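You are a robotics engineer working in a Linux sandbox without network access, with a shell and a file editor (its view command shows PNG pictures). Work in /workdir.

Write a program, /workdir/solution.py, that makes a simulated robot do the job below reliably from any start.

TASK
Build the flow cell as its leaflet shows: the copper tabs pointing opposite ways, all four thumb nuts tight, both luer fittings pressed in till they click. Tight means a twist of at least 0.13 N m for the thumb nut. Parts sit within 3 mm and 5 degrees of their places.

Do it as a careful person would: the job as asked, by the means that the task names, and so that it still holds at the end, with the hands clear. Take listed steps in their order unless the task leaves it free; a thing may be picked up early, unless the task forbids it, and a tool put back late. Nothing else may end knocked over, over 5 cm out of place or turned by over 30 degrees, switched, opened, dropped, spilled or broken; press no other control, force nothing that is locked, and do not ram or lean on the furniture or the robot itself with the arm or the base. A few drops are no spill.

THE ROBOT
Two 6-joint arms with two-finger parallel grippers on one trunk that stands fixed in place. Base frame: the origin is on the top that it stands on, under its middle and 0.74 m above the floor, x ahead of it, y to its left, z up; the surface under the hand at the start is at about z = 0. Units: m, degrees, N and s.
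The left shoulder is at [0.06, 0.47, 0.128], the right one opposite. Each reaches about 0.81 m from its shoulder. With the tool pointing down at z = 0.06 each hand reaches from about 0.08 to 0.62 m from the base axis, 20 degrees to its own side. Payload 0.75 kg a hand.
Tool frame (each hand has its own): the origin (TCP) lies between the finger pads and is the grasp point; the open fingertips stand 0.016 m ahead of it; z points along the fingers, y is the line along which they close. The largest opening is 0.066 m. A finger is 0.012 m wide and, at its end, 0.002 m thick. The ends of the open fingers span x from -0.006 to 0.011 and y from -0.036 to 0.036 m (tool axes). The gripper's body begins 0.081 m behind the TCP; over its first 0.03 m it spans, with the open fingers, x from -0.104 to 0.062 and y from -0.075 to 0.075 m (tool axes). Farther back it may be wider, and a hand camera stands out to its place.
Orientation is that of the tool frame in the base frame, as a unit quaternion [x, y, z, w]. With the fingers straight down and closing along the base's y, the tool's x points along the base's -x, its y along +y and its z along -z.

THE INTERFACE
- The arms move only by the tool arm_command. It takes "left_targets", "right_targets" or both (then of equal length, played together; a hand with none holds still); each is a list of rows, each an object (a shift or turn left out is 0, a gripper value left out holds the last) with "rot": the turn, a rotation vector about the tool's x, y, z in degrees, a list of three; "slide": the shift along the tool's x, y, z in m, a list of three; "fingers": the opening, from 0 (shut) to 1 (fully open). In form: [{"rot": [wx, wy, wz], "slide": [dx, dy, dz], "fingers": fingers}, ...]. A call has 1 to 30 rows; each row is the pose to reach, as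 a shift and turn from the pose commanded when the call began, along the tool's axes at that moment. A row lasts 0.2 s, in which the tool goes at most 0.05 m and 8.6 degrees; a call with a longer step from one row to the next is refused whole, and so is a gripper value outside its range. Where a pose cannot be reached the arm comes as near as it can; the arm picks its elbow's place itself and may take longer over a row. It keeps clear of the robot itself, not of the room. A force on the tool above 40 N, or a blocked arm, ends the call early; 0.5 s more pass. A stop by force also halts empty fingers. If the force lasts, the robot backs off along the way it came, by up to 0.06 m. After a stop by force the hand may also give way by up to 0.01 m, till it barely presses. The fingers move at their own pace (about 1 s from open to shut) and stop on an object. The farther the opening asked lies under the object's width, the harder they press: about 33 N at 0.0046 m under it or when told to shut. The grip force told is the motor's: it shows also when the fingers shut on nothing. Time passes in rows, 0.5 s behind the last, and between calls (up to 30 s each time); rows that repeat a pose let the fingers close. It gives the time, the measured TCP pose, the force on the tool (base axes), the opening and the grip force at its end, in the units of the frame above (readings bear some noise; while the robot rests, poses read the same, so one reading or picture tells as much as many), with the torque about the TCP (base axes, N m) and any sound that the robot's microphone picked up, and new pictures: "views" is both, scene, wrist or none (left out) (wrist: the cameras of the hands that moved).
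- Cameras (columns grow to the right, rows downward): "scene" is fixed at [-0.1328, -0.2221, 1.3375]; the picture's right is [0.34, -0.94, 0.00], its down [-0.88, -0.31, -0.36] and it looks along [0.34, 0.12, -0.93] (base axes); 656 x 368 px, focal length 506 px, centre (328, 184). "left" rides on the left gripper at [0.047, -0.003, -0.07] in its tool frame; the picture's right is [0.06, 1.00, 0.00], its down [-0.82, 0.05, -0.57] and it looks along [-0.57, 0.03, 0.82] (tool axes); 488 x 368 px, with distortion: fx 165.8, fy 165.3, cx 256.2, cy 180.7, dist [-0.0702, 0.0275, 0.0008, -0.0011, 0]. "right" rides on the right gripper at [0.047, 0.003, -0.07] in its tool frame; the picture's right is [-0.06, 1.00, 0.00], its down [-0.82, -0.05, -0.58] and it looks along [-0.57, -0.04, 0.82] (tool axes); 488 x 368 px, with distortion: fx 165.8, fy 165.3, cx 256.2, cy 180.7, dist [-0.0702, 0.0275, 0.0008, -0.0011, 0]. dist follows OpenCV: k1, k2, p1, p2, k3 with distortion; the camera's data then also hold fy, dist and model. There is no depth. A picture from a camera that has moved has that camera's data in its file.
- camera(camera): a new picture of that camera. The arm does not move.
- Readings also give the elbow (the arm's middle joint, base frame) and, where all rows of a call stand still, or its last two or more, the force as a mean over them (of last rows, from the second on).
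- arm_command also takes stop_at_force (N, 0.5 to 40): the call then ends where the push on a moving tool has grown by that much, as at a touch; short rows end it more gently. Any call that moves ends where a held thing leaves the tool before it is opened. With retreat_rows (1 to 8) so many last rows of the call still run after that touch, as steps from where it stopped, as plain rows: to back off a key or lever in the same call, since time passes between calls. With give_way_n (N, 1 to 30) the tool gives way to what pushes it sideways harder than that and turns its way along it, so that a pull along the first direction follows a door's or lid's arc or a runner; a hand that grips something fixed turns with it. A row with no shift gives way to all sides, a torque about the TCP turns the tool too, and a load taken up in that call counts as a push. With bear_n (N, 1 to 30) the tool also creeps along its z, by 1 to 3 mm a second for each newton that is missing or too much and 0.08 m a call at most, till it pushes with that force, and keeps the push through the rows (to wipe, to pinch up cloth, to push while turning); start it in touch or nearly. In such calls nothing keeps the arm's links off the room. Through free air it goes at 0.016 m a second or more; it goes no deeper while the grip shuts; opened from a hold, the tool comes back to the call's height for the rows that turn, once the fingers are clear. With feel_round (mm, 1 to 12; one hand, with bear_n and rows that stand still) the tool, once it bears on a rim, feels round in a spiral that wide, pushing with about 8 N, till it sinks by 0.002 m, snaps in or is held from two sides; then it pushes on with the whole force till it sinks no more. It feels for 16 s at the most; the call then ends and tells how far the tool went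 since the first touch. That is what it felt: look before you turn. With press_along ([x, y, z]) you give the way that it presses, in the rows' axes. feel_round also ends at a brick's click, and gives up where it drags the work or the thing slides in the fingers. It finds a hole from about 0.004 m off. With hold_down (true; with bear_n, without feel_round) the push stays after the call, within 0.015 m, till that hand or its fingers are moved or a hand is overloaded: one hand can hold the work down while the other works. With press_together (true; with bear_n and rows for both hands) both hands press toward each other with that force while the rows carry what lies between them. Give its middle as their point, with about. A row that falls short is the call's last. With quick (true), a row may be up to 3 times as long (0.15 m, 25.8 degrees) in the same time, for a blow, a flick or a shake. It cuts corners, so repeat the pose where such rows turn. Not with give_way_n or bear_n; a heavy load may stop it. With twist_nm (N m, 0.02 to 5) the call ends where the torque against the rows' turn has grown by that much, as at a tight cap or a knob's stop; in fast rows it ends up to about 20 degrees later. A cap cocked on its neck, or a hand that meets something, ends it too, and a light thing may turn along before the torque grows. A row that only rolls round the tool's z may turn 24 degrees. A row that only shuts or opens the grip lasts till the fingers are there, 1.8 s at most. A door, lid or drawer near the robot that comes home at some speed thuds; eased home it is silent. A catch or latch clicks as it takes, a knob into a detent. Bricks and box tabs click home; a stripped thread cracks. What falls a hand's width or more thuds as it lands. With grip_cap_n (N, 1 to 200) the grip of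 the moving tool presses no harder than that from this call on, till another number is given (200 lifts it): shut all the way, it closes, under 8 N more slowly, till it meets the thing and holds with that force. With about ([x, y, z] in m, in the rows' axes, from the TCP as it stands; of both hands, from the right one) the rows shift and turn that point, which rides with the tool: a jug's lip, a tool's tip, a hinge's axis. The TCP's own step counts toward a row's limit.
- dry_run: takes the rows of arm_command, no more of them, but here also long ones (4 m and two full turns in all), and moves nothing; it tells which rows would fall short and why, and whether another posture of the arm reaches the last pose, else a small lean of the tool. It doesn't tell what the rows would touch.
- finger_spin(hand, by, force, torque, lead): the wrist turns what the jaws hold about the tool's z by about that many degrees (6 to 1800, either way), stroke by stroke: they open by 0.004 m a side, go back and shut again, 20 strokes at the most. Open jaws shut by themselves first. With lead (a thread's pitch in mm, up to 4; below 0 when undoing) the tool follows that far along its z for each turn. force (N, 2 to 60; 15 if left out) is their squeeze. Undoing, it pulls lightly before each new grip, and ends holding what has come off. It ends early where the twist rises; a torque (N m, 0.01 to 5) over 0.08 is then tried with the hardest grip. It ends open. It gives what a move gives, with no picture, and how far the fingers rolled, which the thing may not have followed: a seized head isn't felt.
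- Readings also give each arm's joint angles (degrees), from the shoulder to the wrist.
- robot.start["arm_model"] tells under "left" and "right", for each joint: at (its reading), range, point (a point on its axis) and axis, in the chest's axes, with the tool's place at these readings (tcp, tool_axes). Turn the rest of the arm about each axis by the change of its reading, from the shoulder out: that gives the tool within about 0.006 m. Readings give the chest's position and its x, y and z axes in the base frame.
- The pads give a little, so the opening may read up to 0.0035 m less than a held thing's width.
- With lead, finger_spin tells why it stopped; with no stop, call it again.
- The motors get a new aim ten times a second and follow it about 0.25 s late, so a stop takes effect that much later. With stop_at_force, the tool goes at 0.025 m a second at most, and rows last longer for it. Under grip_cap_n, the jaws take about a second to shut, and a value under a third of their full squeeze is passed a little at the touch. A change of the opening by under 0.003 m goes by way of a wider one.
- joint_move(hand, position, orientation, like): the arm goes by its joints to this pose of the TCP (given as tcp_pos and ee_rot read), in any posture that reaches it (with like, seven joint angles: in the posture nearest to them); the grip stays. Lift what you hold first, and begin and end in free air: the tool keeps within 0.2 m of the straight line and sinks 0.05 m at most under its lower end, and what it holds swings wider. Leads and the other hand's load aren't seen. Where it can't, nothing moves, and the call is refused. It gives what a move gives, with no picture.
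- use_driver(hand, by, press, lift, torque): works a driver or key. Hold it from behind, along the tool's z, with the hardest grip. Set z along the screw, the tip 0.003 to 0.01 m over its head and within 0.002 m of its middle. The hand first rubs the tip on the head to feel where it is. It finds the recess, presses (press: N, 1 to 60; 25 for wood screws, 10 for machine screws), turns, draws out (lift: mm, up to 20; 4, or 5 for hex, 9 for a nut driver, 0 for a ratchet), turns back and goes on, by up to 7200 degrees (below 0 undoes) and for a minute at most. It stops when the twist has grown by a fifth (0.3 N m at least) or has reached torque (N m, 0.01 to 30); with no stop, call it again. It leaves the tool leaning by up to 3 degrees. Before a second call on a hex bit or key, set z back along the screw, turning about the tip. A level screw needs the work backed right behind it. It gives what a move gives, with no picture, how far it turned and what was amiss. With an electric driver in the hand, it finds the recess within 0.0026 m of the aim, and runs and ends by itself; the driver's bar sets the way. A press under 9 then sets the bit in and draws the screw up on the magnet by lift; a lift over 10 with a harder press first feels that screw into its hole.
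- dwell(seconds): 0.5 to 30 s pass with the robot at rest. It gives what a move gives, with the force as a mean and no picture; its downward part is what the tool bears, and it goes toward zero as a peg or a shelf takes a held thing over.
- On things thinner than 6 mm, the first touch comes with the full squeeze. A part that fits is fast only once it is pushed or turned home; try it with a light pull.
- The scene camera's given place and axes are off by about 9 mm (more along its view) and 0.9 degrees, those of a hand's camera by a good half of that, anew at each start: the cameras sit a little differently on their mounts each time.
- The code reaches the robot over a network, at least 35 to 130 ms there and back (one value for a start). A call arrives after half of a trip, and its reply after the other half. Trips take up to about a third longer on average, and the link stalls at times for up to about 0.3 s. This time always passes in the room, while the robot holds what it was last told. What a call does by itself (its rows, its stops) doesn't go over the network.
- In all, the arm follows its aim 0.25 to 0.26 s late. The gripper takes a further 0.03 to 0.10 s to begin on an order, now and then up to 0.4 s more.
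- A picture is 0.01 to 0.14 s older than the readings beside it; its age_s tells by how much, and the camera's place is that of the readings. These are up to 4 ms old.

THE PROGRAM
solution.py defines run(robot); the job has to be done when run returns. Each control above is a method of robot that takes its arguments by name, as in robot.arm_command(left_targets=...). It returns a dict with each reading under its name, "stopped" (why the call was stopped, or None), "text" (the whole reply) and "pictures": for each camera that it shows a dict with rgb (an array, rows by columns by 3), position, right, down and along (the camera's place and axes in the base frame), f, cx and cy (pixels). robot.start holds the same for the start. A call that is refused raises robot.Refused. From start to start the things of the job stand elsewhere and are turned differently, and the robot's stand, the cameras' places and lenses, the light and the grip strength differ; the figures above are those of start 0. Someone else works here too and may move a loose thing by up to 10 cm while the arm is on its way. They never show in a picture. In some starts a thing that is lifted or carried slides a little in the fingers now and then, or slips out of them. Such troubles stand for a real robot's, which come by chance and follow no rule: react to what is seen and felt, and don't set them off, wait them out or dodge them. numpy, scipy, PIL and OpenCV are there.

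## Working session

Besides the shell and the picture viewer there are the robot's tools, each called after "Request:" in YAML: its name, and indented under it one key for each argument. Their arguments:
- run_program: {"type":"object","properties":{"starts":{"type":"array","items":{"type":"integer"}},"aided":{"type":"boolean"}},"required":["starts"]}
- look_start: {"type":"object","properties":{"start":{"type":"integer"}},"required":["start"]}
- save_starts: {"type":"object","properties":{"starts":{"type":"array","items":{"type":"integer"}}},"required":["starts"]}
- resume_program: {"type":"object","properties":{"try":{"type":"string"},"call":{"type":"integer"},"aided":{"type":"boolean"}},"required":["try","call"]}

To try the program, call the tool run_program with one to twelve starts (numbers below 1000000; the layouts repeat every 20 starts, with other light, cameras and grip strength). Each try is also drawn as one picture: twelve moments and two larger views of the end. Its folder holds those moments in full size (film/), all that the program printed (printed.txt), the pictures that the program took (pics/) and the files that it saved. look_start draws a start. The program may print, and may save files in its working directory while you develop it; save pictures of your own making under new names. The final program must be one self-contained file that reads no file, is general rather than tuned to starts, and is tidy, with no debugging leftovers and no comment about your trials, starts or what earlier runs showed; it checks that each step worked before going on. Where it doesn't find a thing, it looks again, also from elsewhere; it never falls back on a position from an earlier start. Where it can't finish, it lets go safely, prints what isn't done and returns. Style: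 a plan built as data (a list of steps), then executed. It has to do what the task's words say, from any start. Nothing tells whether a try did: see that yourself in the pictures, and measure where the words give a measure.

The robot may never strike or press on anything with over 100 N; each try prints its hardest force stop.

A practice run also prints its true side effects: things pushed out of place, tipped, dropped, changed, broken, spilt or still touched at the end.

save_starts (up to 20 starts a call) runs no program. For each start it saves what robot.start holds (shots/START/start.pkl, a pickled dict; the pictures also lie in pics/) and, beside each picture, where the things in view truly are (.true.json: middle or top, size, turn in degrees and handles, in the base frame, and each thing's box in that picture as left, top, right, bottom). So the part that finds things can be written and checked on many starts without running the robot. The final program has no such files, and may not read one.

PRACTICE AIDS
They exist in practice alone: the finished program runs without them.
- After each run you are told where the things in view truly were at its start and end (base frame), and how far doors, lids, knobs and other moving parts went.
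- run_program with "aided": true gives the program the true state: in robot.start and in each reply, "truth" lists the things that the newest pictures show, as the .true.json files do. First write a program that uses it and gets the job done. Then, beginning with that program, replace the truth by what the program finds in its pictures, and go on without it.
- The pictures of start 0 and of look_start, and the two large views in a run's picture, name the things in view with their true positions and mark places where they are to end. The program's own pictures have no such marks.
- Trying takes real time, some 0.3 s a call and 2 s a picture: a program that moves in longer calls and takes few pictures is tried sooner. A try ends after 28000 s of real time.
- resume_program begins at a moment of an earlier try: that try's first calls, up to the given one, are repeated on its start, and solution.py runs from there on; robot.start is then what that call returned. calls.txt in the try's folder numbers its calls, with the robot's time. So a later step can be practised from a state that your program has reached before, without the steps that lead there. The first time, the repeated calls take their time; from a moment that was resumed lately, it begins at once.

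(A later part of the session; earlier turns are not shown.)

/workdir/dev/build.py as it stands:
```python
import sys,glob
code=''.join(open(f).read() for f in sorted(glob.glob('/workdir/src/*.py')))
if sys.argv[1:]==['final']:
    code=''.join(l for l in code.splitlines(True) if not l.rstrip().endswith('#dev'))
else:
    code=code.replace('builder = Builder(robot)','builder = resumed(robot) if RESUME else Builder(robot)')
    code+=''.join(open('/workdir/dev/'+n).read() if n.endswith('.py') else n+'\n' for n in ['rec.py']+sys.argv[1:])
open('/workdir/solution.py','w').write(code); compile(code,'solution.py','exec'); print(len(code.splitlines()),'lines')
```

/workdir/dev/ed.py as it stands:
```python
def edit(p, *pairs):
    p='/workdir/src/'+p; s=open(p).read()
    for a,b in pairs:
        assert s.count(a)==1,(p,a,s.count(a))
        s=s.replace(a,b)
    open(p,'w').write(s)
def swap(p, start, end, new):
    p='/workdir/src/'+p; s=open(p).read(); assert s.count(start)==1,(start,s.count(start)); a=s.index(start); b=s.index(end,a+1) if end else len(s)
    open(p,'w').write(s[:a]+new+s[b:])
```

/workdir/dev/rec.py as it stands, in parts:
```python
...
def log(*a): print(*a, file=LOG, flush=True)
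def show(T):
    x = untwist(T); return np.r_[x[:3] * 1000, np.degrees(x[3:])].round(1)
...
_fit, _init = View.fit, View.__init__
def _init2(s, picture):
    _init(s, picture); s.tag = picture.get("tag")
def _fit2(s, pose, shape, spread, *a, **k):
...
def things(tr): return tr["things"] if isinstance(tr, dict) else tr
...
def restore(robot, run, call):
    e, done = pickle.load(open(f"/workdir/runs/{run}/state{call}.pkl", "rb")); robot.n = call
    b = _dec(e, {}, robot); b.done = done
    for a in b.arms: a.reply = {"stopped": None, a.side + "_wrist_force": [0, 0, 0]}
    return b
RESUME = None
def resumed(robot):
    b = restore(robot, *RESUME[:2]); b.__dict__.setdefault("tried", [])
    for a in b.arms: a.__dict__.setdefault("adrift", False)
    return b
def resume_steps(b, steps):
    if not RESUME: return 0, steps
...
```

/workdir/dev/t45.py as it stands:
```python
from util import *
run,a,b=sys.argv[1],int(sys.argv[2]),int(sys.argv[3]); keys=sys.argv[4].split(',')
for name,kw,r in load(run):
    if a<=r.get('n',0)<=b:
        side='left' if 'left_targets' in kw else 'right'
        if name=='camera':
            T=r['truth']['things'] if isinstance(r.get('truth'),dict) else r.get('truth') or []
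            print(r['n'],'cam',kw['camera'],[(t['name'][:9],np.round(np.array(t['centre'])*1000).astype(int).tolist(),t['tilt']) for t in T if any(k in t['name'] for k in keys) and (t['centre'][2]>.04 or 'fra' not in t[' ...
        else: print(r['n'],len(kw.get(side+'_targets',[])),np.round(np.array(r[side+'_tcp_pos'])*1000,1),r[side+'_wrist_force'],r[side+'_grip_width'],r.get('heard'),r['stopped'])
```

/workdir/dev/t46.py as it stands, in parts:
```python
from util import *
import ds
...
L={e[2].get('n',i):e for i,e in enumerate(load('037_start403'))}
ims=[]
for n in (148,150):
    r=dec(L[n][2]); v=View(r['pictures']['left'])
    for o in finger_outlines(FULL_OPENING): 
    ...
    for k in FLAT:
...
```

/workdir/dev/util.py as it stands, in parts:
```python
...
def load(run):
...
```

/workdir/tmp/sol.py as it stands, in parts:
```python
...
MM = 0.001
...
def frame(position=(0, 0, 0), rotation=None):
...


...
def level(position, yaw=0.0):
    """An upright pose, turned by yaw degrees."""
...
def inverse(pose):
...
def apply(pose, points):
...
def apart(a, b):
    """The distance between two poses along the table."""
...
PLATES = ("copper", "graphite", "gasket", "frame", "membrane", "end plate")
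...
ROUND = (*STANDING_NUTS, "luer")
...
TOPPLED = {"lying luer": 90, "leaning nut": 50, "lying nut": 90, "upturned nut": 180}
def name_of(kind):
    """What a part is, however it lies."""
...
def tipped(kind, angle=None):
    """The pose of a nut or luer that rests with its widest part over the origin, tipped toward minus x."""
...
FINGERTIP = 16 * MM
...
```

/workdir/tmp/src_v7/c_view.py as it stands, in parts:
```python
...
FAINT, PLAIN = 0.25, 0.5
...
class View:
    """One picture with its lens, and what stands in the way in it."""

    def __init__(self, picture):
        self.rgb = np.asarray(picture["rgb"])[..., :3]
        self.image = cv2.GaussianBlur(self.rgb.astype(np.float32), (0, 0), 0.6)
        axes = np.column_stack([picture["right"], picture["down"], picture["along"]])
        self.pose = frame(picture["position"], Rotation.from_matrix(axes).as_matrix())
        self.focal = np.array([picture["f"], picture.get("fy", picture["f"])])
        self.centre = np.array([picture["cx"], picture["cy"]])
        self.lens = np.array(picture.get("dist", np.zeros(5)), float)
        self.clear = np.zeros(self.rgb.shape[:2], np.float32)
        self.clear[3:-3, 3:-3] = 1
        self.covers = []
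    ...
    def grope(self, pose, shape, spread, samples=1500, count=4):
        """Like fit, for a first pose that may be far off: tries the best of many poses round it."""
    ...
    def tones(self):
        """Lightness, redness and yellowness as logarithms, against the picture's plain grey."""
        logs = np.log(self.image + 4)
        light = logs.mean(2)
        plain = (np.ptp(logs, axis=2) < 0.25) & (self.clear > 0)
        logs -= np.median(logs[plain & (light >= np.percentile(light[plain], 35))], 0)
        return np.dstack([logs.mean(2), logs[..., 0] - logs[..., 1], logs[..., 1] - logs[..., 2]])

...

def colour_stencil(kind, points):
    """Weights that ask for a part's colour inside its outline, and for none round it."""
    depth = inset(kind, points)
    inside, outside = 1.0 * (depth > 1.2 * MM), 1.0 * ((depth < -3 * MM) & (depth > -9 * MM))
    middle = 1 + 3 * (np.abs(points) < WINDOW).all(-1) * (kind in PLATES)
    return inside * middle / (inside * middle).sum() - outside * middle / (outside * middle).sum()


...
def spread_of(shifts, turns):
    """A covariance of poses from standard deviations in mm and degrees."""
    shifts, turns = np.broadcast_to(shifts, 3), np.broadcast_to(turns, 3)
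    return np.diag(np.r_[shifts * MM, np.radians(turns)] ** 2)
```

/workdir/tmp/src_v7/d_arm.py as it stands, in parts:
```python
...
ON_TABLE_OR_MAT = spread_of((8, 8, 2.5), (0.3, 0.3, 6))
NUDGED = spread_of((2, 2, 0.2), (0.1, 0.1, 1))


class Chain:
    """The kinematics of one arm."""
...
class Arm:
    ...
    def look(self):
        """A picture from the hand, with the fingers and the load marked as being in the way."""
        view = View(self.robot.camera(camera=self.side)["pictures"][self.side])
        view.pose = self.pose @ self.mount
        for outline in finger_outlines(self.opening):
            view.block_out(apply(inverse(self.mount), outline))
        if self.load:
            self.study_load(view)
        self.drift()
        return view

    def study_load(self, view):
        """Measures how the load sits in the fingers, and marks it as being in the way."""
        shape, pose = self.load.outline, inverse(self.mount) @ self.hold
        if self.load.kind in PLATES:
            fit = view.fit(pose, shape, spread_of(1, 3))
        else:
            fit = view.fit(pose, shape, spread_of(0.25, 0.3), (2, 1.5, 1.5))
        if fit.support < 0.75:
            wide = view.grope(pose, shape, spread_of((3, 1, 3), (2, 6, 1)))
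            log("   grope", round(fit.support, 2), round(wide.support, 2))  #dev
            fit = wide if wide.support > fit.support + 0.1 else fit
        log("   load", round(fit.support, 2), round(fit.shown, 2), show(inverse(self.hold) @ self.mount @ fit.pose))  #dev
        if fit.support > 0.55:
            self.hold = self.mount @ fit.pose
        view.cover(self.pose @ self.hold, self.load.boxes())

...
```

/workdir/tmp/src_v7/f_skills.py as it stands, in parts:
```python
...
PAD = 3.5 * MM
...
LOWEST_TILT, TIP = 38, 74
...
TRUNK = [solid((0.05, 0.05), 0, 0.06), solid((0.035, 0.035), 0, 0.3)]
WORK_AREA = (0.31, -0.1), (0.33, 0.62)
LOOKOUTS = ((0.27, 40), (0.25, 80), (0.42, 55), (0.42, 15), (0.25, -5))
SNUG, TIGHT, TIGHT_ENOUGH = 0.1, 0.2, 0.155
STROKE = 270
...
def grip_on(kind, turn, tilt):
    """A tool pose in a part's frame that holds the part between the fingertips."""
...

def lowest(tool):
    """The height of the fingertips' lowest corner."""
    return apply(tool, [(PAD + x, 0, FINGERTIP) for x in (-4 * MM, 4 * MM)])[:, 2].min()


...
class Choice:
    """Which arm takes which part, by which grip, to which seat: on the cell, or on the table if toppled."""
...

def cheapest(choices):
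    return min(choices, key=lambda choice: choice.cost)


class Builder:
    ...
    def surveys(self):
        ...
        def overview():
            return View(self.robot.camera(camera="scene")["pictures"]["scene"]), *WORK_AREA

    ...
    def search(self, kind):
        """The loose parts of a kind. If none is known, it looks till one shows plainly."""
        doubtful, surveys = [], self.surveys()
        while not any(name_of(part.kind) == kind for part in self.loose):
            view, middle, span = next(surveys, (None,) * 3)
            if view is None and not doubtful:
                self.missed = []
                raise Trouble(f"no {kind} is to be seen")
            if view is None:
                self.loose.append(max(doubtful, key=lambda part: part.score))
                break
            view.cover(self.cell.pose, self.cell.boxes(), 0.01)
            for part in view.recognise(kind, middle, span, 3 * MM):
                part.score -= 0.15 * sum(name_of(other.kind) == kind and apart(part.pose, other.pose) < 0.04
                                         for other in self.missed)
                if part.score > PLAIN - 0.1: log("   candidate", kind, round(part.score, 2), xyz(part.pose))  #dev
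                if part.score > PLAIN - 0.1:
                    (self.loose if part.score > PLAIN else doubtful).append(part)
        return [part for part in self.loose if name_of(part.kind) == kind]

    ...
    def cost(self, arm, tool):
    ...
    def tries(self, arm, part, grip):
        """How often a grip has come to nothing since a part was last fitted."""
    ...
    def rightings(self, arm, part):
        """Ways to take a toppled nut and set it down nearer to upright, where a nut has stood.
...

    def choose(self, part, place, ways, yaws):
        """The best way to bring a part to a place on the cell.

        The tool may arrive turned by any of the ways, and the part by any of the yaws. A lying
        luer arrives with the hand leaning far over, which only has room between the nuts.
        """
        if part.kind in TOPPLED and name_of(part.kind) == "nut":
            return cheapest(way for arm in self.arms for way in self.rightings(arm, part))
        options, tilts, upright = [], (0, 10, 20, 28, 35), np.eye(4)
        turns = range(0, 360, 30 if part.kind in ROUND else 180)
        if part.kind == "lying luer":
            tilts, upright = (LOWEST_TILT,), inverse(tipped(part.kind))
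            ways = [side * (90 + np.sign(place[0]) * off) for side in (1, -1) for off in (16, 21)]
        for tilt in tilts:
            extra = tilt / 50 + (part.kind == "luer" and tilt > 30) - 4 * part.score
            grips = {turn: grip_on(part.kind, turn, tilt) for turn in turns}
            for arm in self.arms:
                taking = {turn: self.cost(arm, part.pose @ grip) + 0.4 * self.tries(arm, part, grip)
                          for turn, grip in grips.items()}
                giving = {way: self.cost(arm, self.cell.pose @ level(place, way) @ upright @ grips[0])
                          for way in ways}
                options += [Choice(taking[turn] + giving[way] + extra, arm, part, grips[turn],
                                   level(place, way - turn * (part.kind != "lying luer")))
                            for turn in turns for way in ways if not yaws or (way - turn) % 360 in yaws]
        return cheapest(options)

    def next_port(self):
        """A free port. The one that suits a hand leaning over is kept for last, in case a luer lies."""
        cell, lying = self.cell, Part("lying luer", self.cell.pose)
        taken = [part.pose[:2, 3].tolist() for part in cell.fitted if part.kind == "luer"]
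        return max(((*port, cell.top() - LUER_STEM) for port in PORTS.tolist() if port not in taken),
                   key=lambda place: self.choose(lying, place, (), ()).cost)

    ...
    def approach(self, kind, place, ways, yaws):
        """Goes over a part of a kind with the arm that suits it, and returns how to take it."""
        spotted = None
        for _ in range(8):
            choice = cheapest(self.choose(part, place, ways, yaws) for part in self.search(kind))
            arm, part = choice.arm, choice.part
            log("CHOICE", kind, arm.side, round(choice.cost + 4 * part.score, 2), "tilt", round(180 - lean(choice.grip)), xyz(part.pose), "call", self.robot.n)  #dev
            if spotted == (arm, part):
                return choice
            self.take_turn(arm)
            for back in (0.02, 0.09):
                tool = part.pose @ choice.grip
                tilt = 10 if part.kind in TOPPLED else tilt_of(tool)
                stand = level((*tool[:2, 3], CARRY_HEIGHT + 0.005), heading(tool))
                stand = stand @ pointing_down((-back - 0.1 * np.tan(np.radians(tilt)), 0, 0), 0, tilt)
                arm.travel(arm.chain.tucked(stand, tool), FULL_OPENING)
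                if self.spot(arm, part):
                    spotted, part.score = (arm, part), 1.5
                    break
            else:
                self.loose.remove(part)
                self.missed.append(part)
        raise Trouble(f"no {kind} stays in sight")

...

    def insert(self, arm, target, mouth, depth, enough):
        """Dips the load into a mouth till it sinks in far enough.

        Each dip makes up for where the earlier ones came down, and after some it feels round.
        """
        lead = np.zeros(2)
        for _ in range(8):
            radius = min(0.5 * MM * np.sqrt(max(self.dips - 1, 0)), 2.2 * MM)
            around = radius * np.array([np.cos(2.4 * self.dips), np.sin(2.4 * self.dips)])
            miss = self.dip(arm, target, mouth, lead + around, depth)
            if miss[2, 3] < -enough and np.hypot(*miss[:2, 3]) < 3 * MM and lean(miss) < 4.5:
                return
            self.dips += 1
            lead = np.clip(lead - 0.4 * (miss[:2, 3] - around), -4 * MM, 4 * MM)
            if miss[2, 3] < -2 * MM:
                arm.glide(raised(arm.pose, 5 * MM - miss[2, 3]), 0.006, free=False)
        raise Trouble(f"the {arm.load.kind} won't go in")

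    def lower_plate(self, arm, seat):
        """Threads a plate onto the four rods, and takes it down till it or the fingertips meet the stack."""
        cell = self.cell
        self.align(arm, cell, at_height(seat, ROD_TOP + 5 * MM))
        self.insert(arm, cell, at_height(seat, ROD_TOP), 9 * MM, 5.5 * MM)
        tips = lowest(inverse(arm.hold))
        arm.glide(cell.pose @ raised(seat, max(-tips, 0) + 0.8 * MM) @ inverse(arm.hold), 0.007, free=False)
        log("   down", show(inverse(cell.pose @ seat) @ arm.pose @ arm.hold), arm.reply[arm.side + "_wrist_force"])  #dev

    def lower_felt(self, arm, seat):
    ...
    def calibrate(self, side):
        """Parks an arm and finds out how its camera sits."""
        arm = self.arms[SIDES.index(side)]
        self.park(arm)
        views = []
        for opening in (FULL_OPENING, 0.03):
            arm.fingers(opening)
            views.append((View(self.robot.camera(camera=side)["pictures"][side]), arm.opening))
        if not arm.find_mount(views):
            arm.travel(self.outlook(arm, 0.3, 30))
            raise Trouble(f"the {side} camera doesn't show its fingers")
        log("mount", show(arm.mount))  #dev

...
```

```bash
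cd /workdir/dev; python3 - <<'E'
import json,glob,numpy as np
for s in range(20):
    T=json.load(open(glob.glob(f'/workdir/shots/{s}/pics/*scene.true.json')[0])); T=T['things'] if isinstance(T,dict) else T
    def d(t):
        c=t.get('centre') or t.get('top') or t.get('middle'); return min(np.hypot(c[0]-.06,abs(c[1])-.47),9), c[0]
    P=[d(t) for t in T if any(k in t['name'] for k in('copper','graphite','gasket','frame','membrane','end plate','felt','thumb','luer','cell base'))]
    print(s,'parts r %.2f x %.2f'%tuple(np.max(P,0)),[(t['name'][:14],round(d(t)[0],2),round(d(t)[1],2)) for t in T if 'leaf' in t['name'] or 'easel' in t['name'] or 'card' in t['name']])
E
grep "candidate felt\|CHOICE felt" /workdir/runs/037_start414/trace.txt | sed -n 3,16p; cat ed.py
```

```text
0 parts r 0.58 x 0.42 []
1 parts r 0.53 x 0.47 []
2 parts r 0.60 x 0.47 []
3 parts r 0.63 x 0.50 []
4 parts r 0.58 x 0.45 []
5 parts r 0.59 x 0.48 []
6 parts r 0.55 x 0.57 []
7 parts r 0.56 x 0.51 []
8 parts r 0.60 x 0.47 []
9 parts r 0.60 x 0.50 []
10 parts r 0.52 x 0.54 []
11 parts r 0.60 x 0.53 []
12 parts r 0.51 x 0.46 []
13 parts r 0.55 x 0.55 []
14 parts r 0.57 x 0.55 []
15 parts r 0.59 x 0.54 []
16 parts r 0.56 x 0.44 []
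17 parts r 0.52 x 0.53 []
18 parts r 0.63 x 0.48 []
19 parts r 0.58 x 0.42 []
CHOICE felt right 0.47 tilt 0 [ 431.4 -382.5   14.9   88.6    0. ] call 191
CHOICE felt right 0.54 tilt 0 [ 430.5 -382.5   15.6   88.5    0. ] call 254
   candidate felt 0.41 [ 691.4 -218.5   15.    66.3    0. ]
CHOICE felt right 3.69 tilt 35 [ 691.4 -218.5   15.    66.3    0. ] call 288
   candidate felt 0.45 [ 749.1 -205.3   15.    66.3    0. ]
CHOICE felt right 8.39 tilt 35 [ 749.1 -205.3   15.    66.3    0. ] call 322
   candidate felt 0.43 [ 747.5 -206.9   15.    66.3    0. ]
CHOICE felt right 8.19 tilt 35 [ 747.5 -206.9   15.    66.3    0. ] call 386
   candidate felt 0.45 [ 749.1 -203.6   15.    66.3    0. ]
CHOICE felt right 8.43 tilt 35 [ 749.1 -203.6   15.    66.3    0. ] call 450
   candidate felt 0.45 [ 749.1 -202.    15.    66.3    0. ]
CHOICE felt right 8.47 tilt 35 [ 749.1 -202.    15.    66.3    0. ] call 514
def edit(p, *pairs):
    p='/workdir/src/'+p; s=open(p).read()
    for a,b in pairs:
        assert s.count(a)==1,(p,a,s.count(a))
        s=s.replace(a,b)
    open(p,'w').write(s)
def swap(p, start, end, new):
    p='/workdir/src/'+p; s=open(p).read(); assert s.count(start)==1,(start,s.count(start)); a=s.index(start); b=s.index(end,a+1) if end else len(s)
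    open(p,'w').write(s[:a]+new+s[b:])
```

```bash
cd /workdir/dev; cat > /tmp/e.py <<'E'
import sys; sys.path.insert(0,'/workdir/dev')
from ed import *
edit('c_view.py',
('''    """One picture with its lens, and what stands in the way in it."""

    def __init__(self, picture):
        self.rgb = np.asarray(picture["rgb"])[..., :3]
''','''    """One picture with its lens and colour cast, and what stands in the way in it."""

    def __init__(self, picture, cast=np.zeros(3)):
        self.rgb, self.cast = np.asarray(picture["rgb"])[..., :3], cast
'''),
('''        """Lightness, redness and yellowness as logarithms, against the picture's plain grey."""
        logs = np.log(self.image + 4)
''','''        """Lightness, redness and yellowness as logarithms, against the picture's plain grey.

        What is overexposed counts as white.
        """
        logs = np.minimum(np.log(self.image + 4) - self.cast, np.log(255 + 4) - self.cast.max())
'''),
('''def colour_stencil(kind, points):''','''def photograph(robot, camera):
    """A new view. The camera's colour cast is read off its first picture, which is mostly of grey things."""
    logs = np.log(np.asarray(robot.start["pictures"][camera]["rgb"])[::4, ::4, :3] + 4.0)
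    cast = np.median(logs - logs.mean(2, keepdims=True), (0, 1))
    return View(robot.camera(camera=camera)["pictures"][camera], cast)


def colour_stencil(kind, points):'''),
('''    return np.diag(np.r_[shifts * MM, np.radians(turns)] ** 2)
''','''    return np.diag(np.r_[shifts * MM, np.radians(turns)] ** 2)


def hinged(spread, height):
    """The same covariance, with the turns going about a point so far up the z axis."""
    lever = np.eye(6)
    lever[0, 4], lever[1, 3] = -height, height
    return lever @ spread @ lever.T
'''))
edit('d_arm.py',
('''view = View(self.robot.camera(camera=self.side)["pictures"][self.side])''','''view = photograph(self.robot, self.side)'''),
('''        """Measures how the load sits in the fingers, and marks it as being in the way."""
        shape, pose = self.load.outline, inverse(self.mount) @ self.hold
        if self.load.kind in PLATES:
            fit = view.fit(pose, shape, spread_of(1, 3))
        else:
''','''        """Measures how the load sits in the fingers, and marks it as being in the way."""
        shape, pose = self.load.outline, inverse(self.mount) @ self.hold
        if self.load.kind in PLATES:
            fit = view.fit(pose, shape, spread_of(1, 3))
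        elif self.load.kind == "felt":
            fit = view.fit(pose, shape, ROCKING, (3, 2, 1.5, 1.5))
        else:
'''),
('''            wide = view.grope(pose, shape, spread_of((3, 1, 3), (2, 6, 1)))
''','''            wide = view.grope(pose, shape, 9 * ROCKING if self.load.kind == "felt" else SLIPPING)
'''),
('''NUDGED = spread_of((2, 2, 0.2), (0.1, 0.1, 1))
''','''NUDGED = spread_of((2, 2, 0.2), (0.1, 0.1, 1))
SLIPPING = spread_of((3, 1, 3), (2, 6, 1))
ROCKING = hinged(spread_of((0.4, 0.25, 0.4), (3, 1.5, 0.4)), 5.5 * MM)
'''))
edit('f_skills.py',
('''            return View(self.robot.camera(camera="scene")["pictures"]["scene"]), *WORK_AREA''','''            return photograph(self.robot, "scene"), *WORK_AREA'''),
('''views.append((View(self.robot.camera(camera=side)["pictures"][side]), arm.opening))''','''views.append((photograph(self.robot, side), arm.opening))'''),
('''def lowest(tool):
    """The height of the fingertips' lowest corner."""
    return apply(tool, [(PAD + x, 0, FINGERTIP) for x in (-4 * MM, 4 * MM)])[:, 2].min()
''','''def lowest(tool, opening=0.0):
    """The height of the fingertips' lowest corner."""
    corners = [(PAD + x, y, FINGERTIP) for x in (-4 * MM, 4 * MM) for y in (-opening / 2, opening / 2)]
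    return apply(tool, corners)[:, 2].min()
'''),
('''WORK_AREA = (0.31, -0.1), (0.33, 0.62)
''','''WORK_AREA = (0.31, -0.1), (0.33, 0.62)
FARTHEST = 0.665
'''),
('''                if part.score > PLAIN - 0.1:
                    (self.loose''','''                way = min(apart(part.pose, frame(arm.chain.shoulder)) for arm in self.arms)
                if part.score > PLAIN - 0.1 and way < FARTHEST:
                    (self.loose'''),
('''        """The loose parts of a kind. If none''','''        """The loose parts of a kind within reach. If none'''),
('''        tips = lowest(inverse(arm.hold))
        log("   tips", tips * 1000)  #dev
        self.insert(arm, window, mouth, tips + 1 * MM, tips - 1.9 * MM)
''','''        tips = lowest(inverse(arm.hold), arm.opening)
        log("   tips", tips * 1000, show(arm.hold @ inverse(inverse(self.choice.grip))))  #dev
        self.insert(arm, window, mouth, tips + 1 * MM, tips - 1.9 * MM, tries=3)
'''),
('''    def insert(self, arm, target, mouth, depth, enough):''','''    def insert(self, arm, target, mouth, depth, enough, tries=8):'''),
('''        lead = np.zeros(2)
        for _ in range(8):''','''        lead = np.zeros(2)
        for _ in range(tries):'''),
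('''def cheapest(choices):
    return min(choices, key=lambda choice: choice.cost)
''','''def cheapest(choices, begun=None):
    """The best choice; an arm and part that work has begun with are not given up for a trifle."""
    return min(choices, key=lambda choice: choice.cost - 0.2 * ((choice.arm, choice.part) == begun))
'''),
('''            choice = cheapest(self.choose(part, place, ways, yaws) for part in self.search(kind))
''','''            choice = cheapest([self.choose(arm, part, place, ways, yaws)
                               for part in self.search(kind) for arm in self.arms], spotted)
'''),
('''key=lambda place: self.choose(lying, place, (), ()).cost)''','''key=lambda place: min(self.choose(arm, lying, place, (), ()).cost for arm in self.arms))'''),
)
swap('f_skills.py','    def choose(self, part, place, ways, yaws):','    def next_port','''    def choose(self, arm, part, place, ways, yaws):
        """The best way for an arm to bring a part to a place on the cell.

        The tool may arrive turned by any of the ways, and the part by any of the yaws. A lying
        luer arrives with the hand leaning far over, which only has room between the nuts.
        """
        if part.kind in TOPPLED and name_of(part.kind) == "nut":
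            return cheapest(self.rightings(arm, part))
        options, tilts, upright = [], (0, 10, 20, 28, 35), np.eye(4)
        turns = range(0, 360, 30 if part.kind in ROUND else 180)
        if part.kind == "lying luer":
            tilts, upright = (LOWEST_TILT,), inverse(tipped(part.kind))
            ways = [side * (90 + np.sign(place[0]) * off) for side in (1, -1) for off in (16, 21)]
        for tilt in tilts:
            extra = tilt / 50 + (part.kind == "luer" and tilt > 30) - 4 * part.score
            grips = {turn: grip_on(part.kind, turn, tilt) for turn in turns}
            taking = {turn: self.cost(arm, part.pose @ grip) + 0.4 * self.tries(arm, part, grip)
                      for turn, grip in grips.items()}
            giving = {way: self.cost(arm, self.cell.pose @ level(place, way) @ upright @ grips[0])
                      for way in ways}
            options += [Choice(taking[turn] + giving[way] + extra, arm, part, grips[turn],
                               level(place, way - turn * (part.kind != "lying luer")))
                        for turn in turns for way in ways if not yaws or (way - turn) % 360 in yaws]
        return cheapest(options)

''')
E
python3 /tmp/e.py; sed -i 's/log("   tips", tips \* 1000, show(arm.hold @ inverse(inverse(self.choice.grip))))/log("   tips", tips * 1000, show(self.choice.grip @ arm.hold))/' ../src/f_skills.py
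python3 - <<'E'
import re
s=open('/workdir/dev/rec.py').read()
s=s.replace('''def _init2(s, picture):
    _init(s, picture);''','''def _init2(s, picture, *a):
    _init(s, picture, *a);''')
s=s.replace('''    b = restore(robot, *RESUME[:2]); b.__dict__.setdefault("tried", [])
''','''    b = restore(robot, *RESUME[:2]); b.__dict__.setdefault("tried", [])
    first = pickle.load(open(f"/workdir/runs/{RESUME[0]}/log.pkl", "rb"))[2]["pictures"]
    robot.start = {"pictures": {c: {"rgb": cv2.imdecode(np.frombuffer(p["rgb"], "u1"), 1)} for c, p in first.items()}}
''')
open('/workdir/dev/rec.py','w').write(s)
E
cd /workdir; python3 dev/build.py final; python3 dev/lint.py; grep -n "SAVED" runs/037_start414/trace.txt | sed -n 15,18p | cut -c1-60; ls runs/037_start403/state145.pkl runs/037_start414/state187.pkl
cd dev; sed -i "s/v=View(r\['pictures'\]\['left'\])/v=photograph(type('R',(),{'start':dec(L[0][2]),'camera':staticmethod(lambda camera: r)}),'left')/" t46.py; python3 t46.py | grep -v "^("
```

```text
2052 lines
undefined self top
2052 lines; >100: 66 >110: 0
325:SAVED 187 clock 349.8 real 513 cpu 62 {'arm_command': (1
426:SAVED 238 clock 440.2 real 678 cpu 73 {'arm_command': (1
457:SAVED 248 clock 455.3 real 717 cpu 79 {'arm_command': (1
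534:SAVED 356 clock 732.6 real 1185 cpu 244 {'arm_command': 
runs/037_start403/state145.pkl
runs/037_start414/state187.pkl
148 copper [(0.29, [152.0, 126.0, 99.0])]
148 graphite [(0.22, [154.0, 129.0, 100.0])]
148 gasket [(0.3, [152.0, 126.0, 100.0])]
148 frame [(0.8, [152.0, 129.0, 100.0])]
148 membrane [(0.26, [154.0, 126.0, 100.0])]
148 end plate [(0.45, [152.0, 129.0, 100.0])]
148 felt [(0.49, [152.0, 129.0, 97.0])]
150 copper [(0.19, [154.0, 119.0, -84.0])]
150 graphite [(0.22, [154.0, 129.0, 100.0])]
150 gasket [(0.26, [154.0, 124.0, 100.0])]
150 frame [(0.74, [152.0, 126.0, 100.0])]
150 membrane [(0.22, [154.0, 124.0, 100.0])]
150 end plate [(0.38, [154.0, 129.0, 100.0])]
150 felt [(0.49, [152.0, 124.0, 97.0])]
```

```bash
cd /workdir; cp -r src tmp/src_v8; python3 dev/build.py 'RESUME=("037_start414",187,2)'; head -3 runs/037_start414/calls.txt; sed -n 187,189p runs/037_start414/calls.txt | cut -c1-150
```

```text
2191 lines
1 1.6 s arm_command
2 2.4 s arm_command
3 2.4 s camera
187 349.8 s camera
188 352.8 s arm_command
189 352.9 s camera
```

Request:
resume_program:
  try: "037_start414"
  call: 187
  aided: true

```text
start 414: the program ran to its end; ended at 438 s after 55 calls; force stops 0; side effects: none; picture: runs/038_start414/film.png
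truly, at the start (base frame, m): cell base middle [0.138, -0.239, 0.041], turned 14.0 degrees; copper collector middle [0.26, 0.05, 0.016], turned 90.0 degrees; graphite electrode middle [0.26, -0.375, 0.018], turned -90.0 degrees; gasket middle [0.35, -0.085, 0.016], turned -90.0 degrees; flow frame middle [0.26, -0.085, 0.019], turned -90.0 degrees; membrane plate middle [0.26, -0.5, 0.016], turned -90.0 degrees; flow frame middle [0.35, -0.375, 0.019], turned -90.0 degrees; gasket middle [0.44, 0.04, 0.016], turned -90.0 degrees; graphite electrode middle [0.44, -0.085, 0.018], turned -90.0 degrees; copper collector middle [0.35, -0.51, 0.016], turned -90.0 degrees; end plate middle [0.35, 0.04, 0.02], turned -90.0 degrees; carbon felt block middle [0.44, -0.375, 0.019], turned -90.0 degrees; thumb nut middle [0.399, 0.125, 0.008], turned -54.0 degrees; thumb nut middle [0.551, -0.572, 0.008], turned -8.0 degrees; thumb nut middle [0.389, -0.268, 0.008], turned -72.0 degrees; thumb nut middle [0.312, -0.249, 0.008], turned -2.0 degrees
truly, at the end (base frame, m): cell base middle [0.138, -0.239, 0.041], turned 14.0 degrees; copper collector middle [0.128, -0.241, 0.025], turned -165.0 degrees; graphite electrode middle [0.139, -0.239, 0.029], turned -166.0 degrees; gasket middle [0.35, -0.085, 0.016], turned -90.0 degrees; flow frame middle [0.139, -0.239, 0.037], turned -166.0 degrees; membrane plate middle [0.138, -0.238, 0.042], turned 14.0 degrees; flow frame middle [0.139, -0.239, 0.047], turned -166.0 degrees; gasket middle [0.138, -0.238, 0.032], turned 14.0 degrees; graphite electrode middle [0.44, -0.085, 0.018], turned -90.0 degrees; copper collector middle [0.35, -0.51, 0.016], turned -90.0 degrees; end plate middle [0.35, 0.04, 0.02], turned -90.0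 degrees; carbon felt block middle [0.138, -0.239, 0.046], turned -165.0 degrees; thumb nut middle [0.399, 0.125, 0.008], turned -54.0 degrees; thumb nut middle [0.551, -0.572, 0.008], turned -8.0 degrees; thumb nut middle [0.389, -0.268, 0.008], turned -72.0 degrees; thumb nut middle [0.312, -0.249, 0.008], turned -2.0 degrees
The flow cell is built.
```

```bash
cd /workdir; grep "pinch\|load\|tips\|miss\|dip\|pat\|grope\|truth carbon" runs/038_start414/trace.txt | cut -c1-120; cd dev; python3 t45.py 038_start414 210 232 felt | grep cam
```

```text
   pat 0.012 [1.1 1.2 0.4] 16.4
   pinch [-0.1 -0.2  0.2 -0.2 -0.4  0.2] 0.6
   load 1.0 0.64 [-0.1 -0.1  0.2  0.2 -0.1 -0.3]
   load 1.0 0.64 [-0.   0.   0.1  0.2  0.2 -0.2]
   load 1.0 0.64 [ 0.   0.  -0.1 -0.1 -0.  -0.2]
   load 0.96 0.64 [-0.1 -0.1  0.2 -0.4  0.5 -0. ]
   load 1.0 0.64 [-0.1  0.   0.2  0.3  0.2  0. ]
   miss [ 0.5  0.4  1.   0.3  0.1 -0.1] [-1.2, 1.8, 2.5]
   tips 3.0521996840889125 [-0.6 -0.1  0.9 -0.1  1.2 -0.6]
   dip 0 [0. 0.]
   load 0.96 0.64 [ 0.  -0.   0.1 -0.2  0.4 -0. ]
   miss [-0.1 -0.1 -3.  -0.2  0.6 -0. ] [-0.3, 2.0, 6.7]
   pat 0.042 [ 0.4 -0.3  0.9] 17.9
   pat 0.012 [ 0.6 -0.3  0.3] 15.1
      truth carbon felt block [0.138, -0.239, 0.046] -165.0 0 [0.043, 0.05]
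      truth carbon felt block [0.138, -0.239, 0.046] -165.0 0 [0.043, 0.05]
211 cam right [('carbon fe', [142, -138, 144], 1)]
213 cam right [('carbon fe', [141, -241, 111], 1)]
215 cam right [('carbon fe', [142, -241, 80], 1)]
218 cam right [('carbon fe', [139, -239, 62], 1)]
220 cam right [('carbon fe', [138, -239, 51], 1)]
```

```bash
cd /workdir; python3 dev/build.py; ls runs/038_start414
```

```text
2190 lines
calls.txt
film
film.png
fits.pkl
log.pkl
pics
printed.txt
solution.py
state222.pkl
state240.pkl
state241.pkl
trace.txt
```

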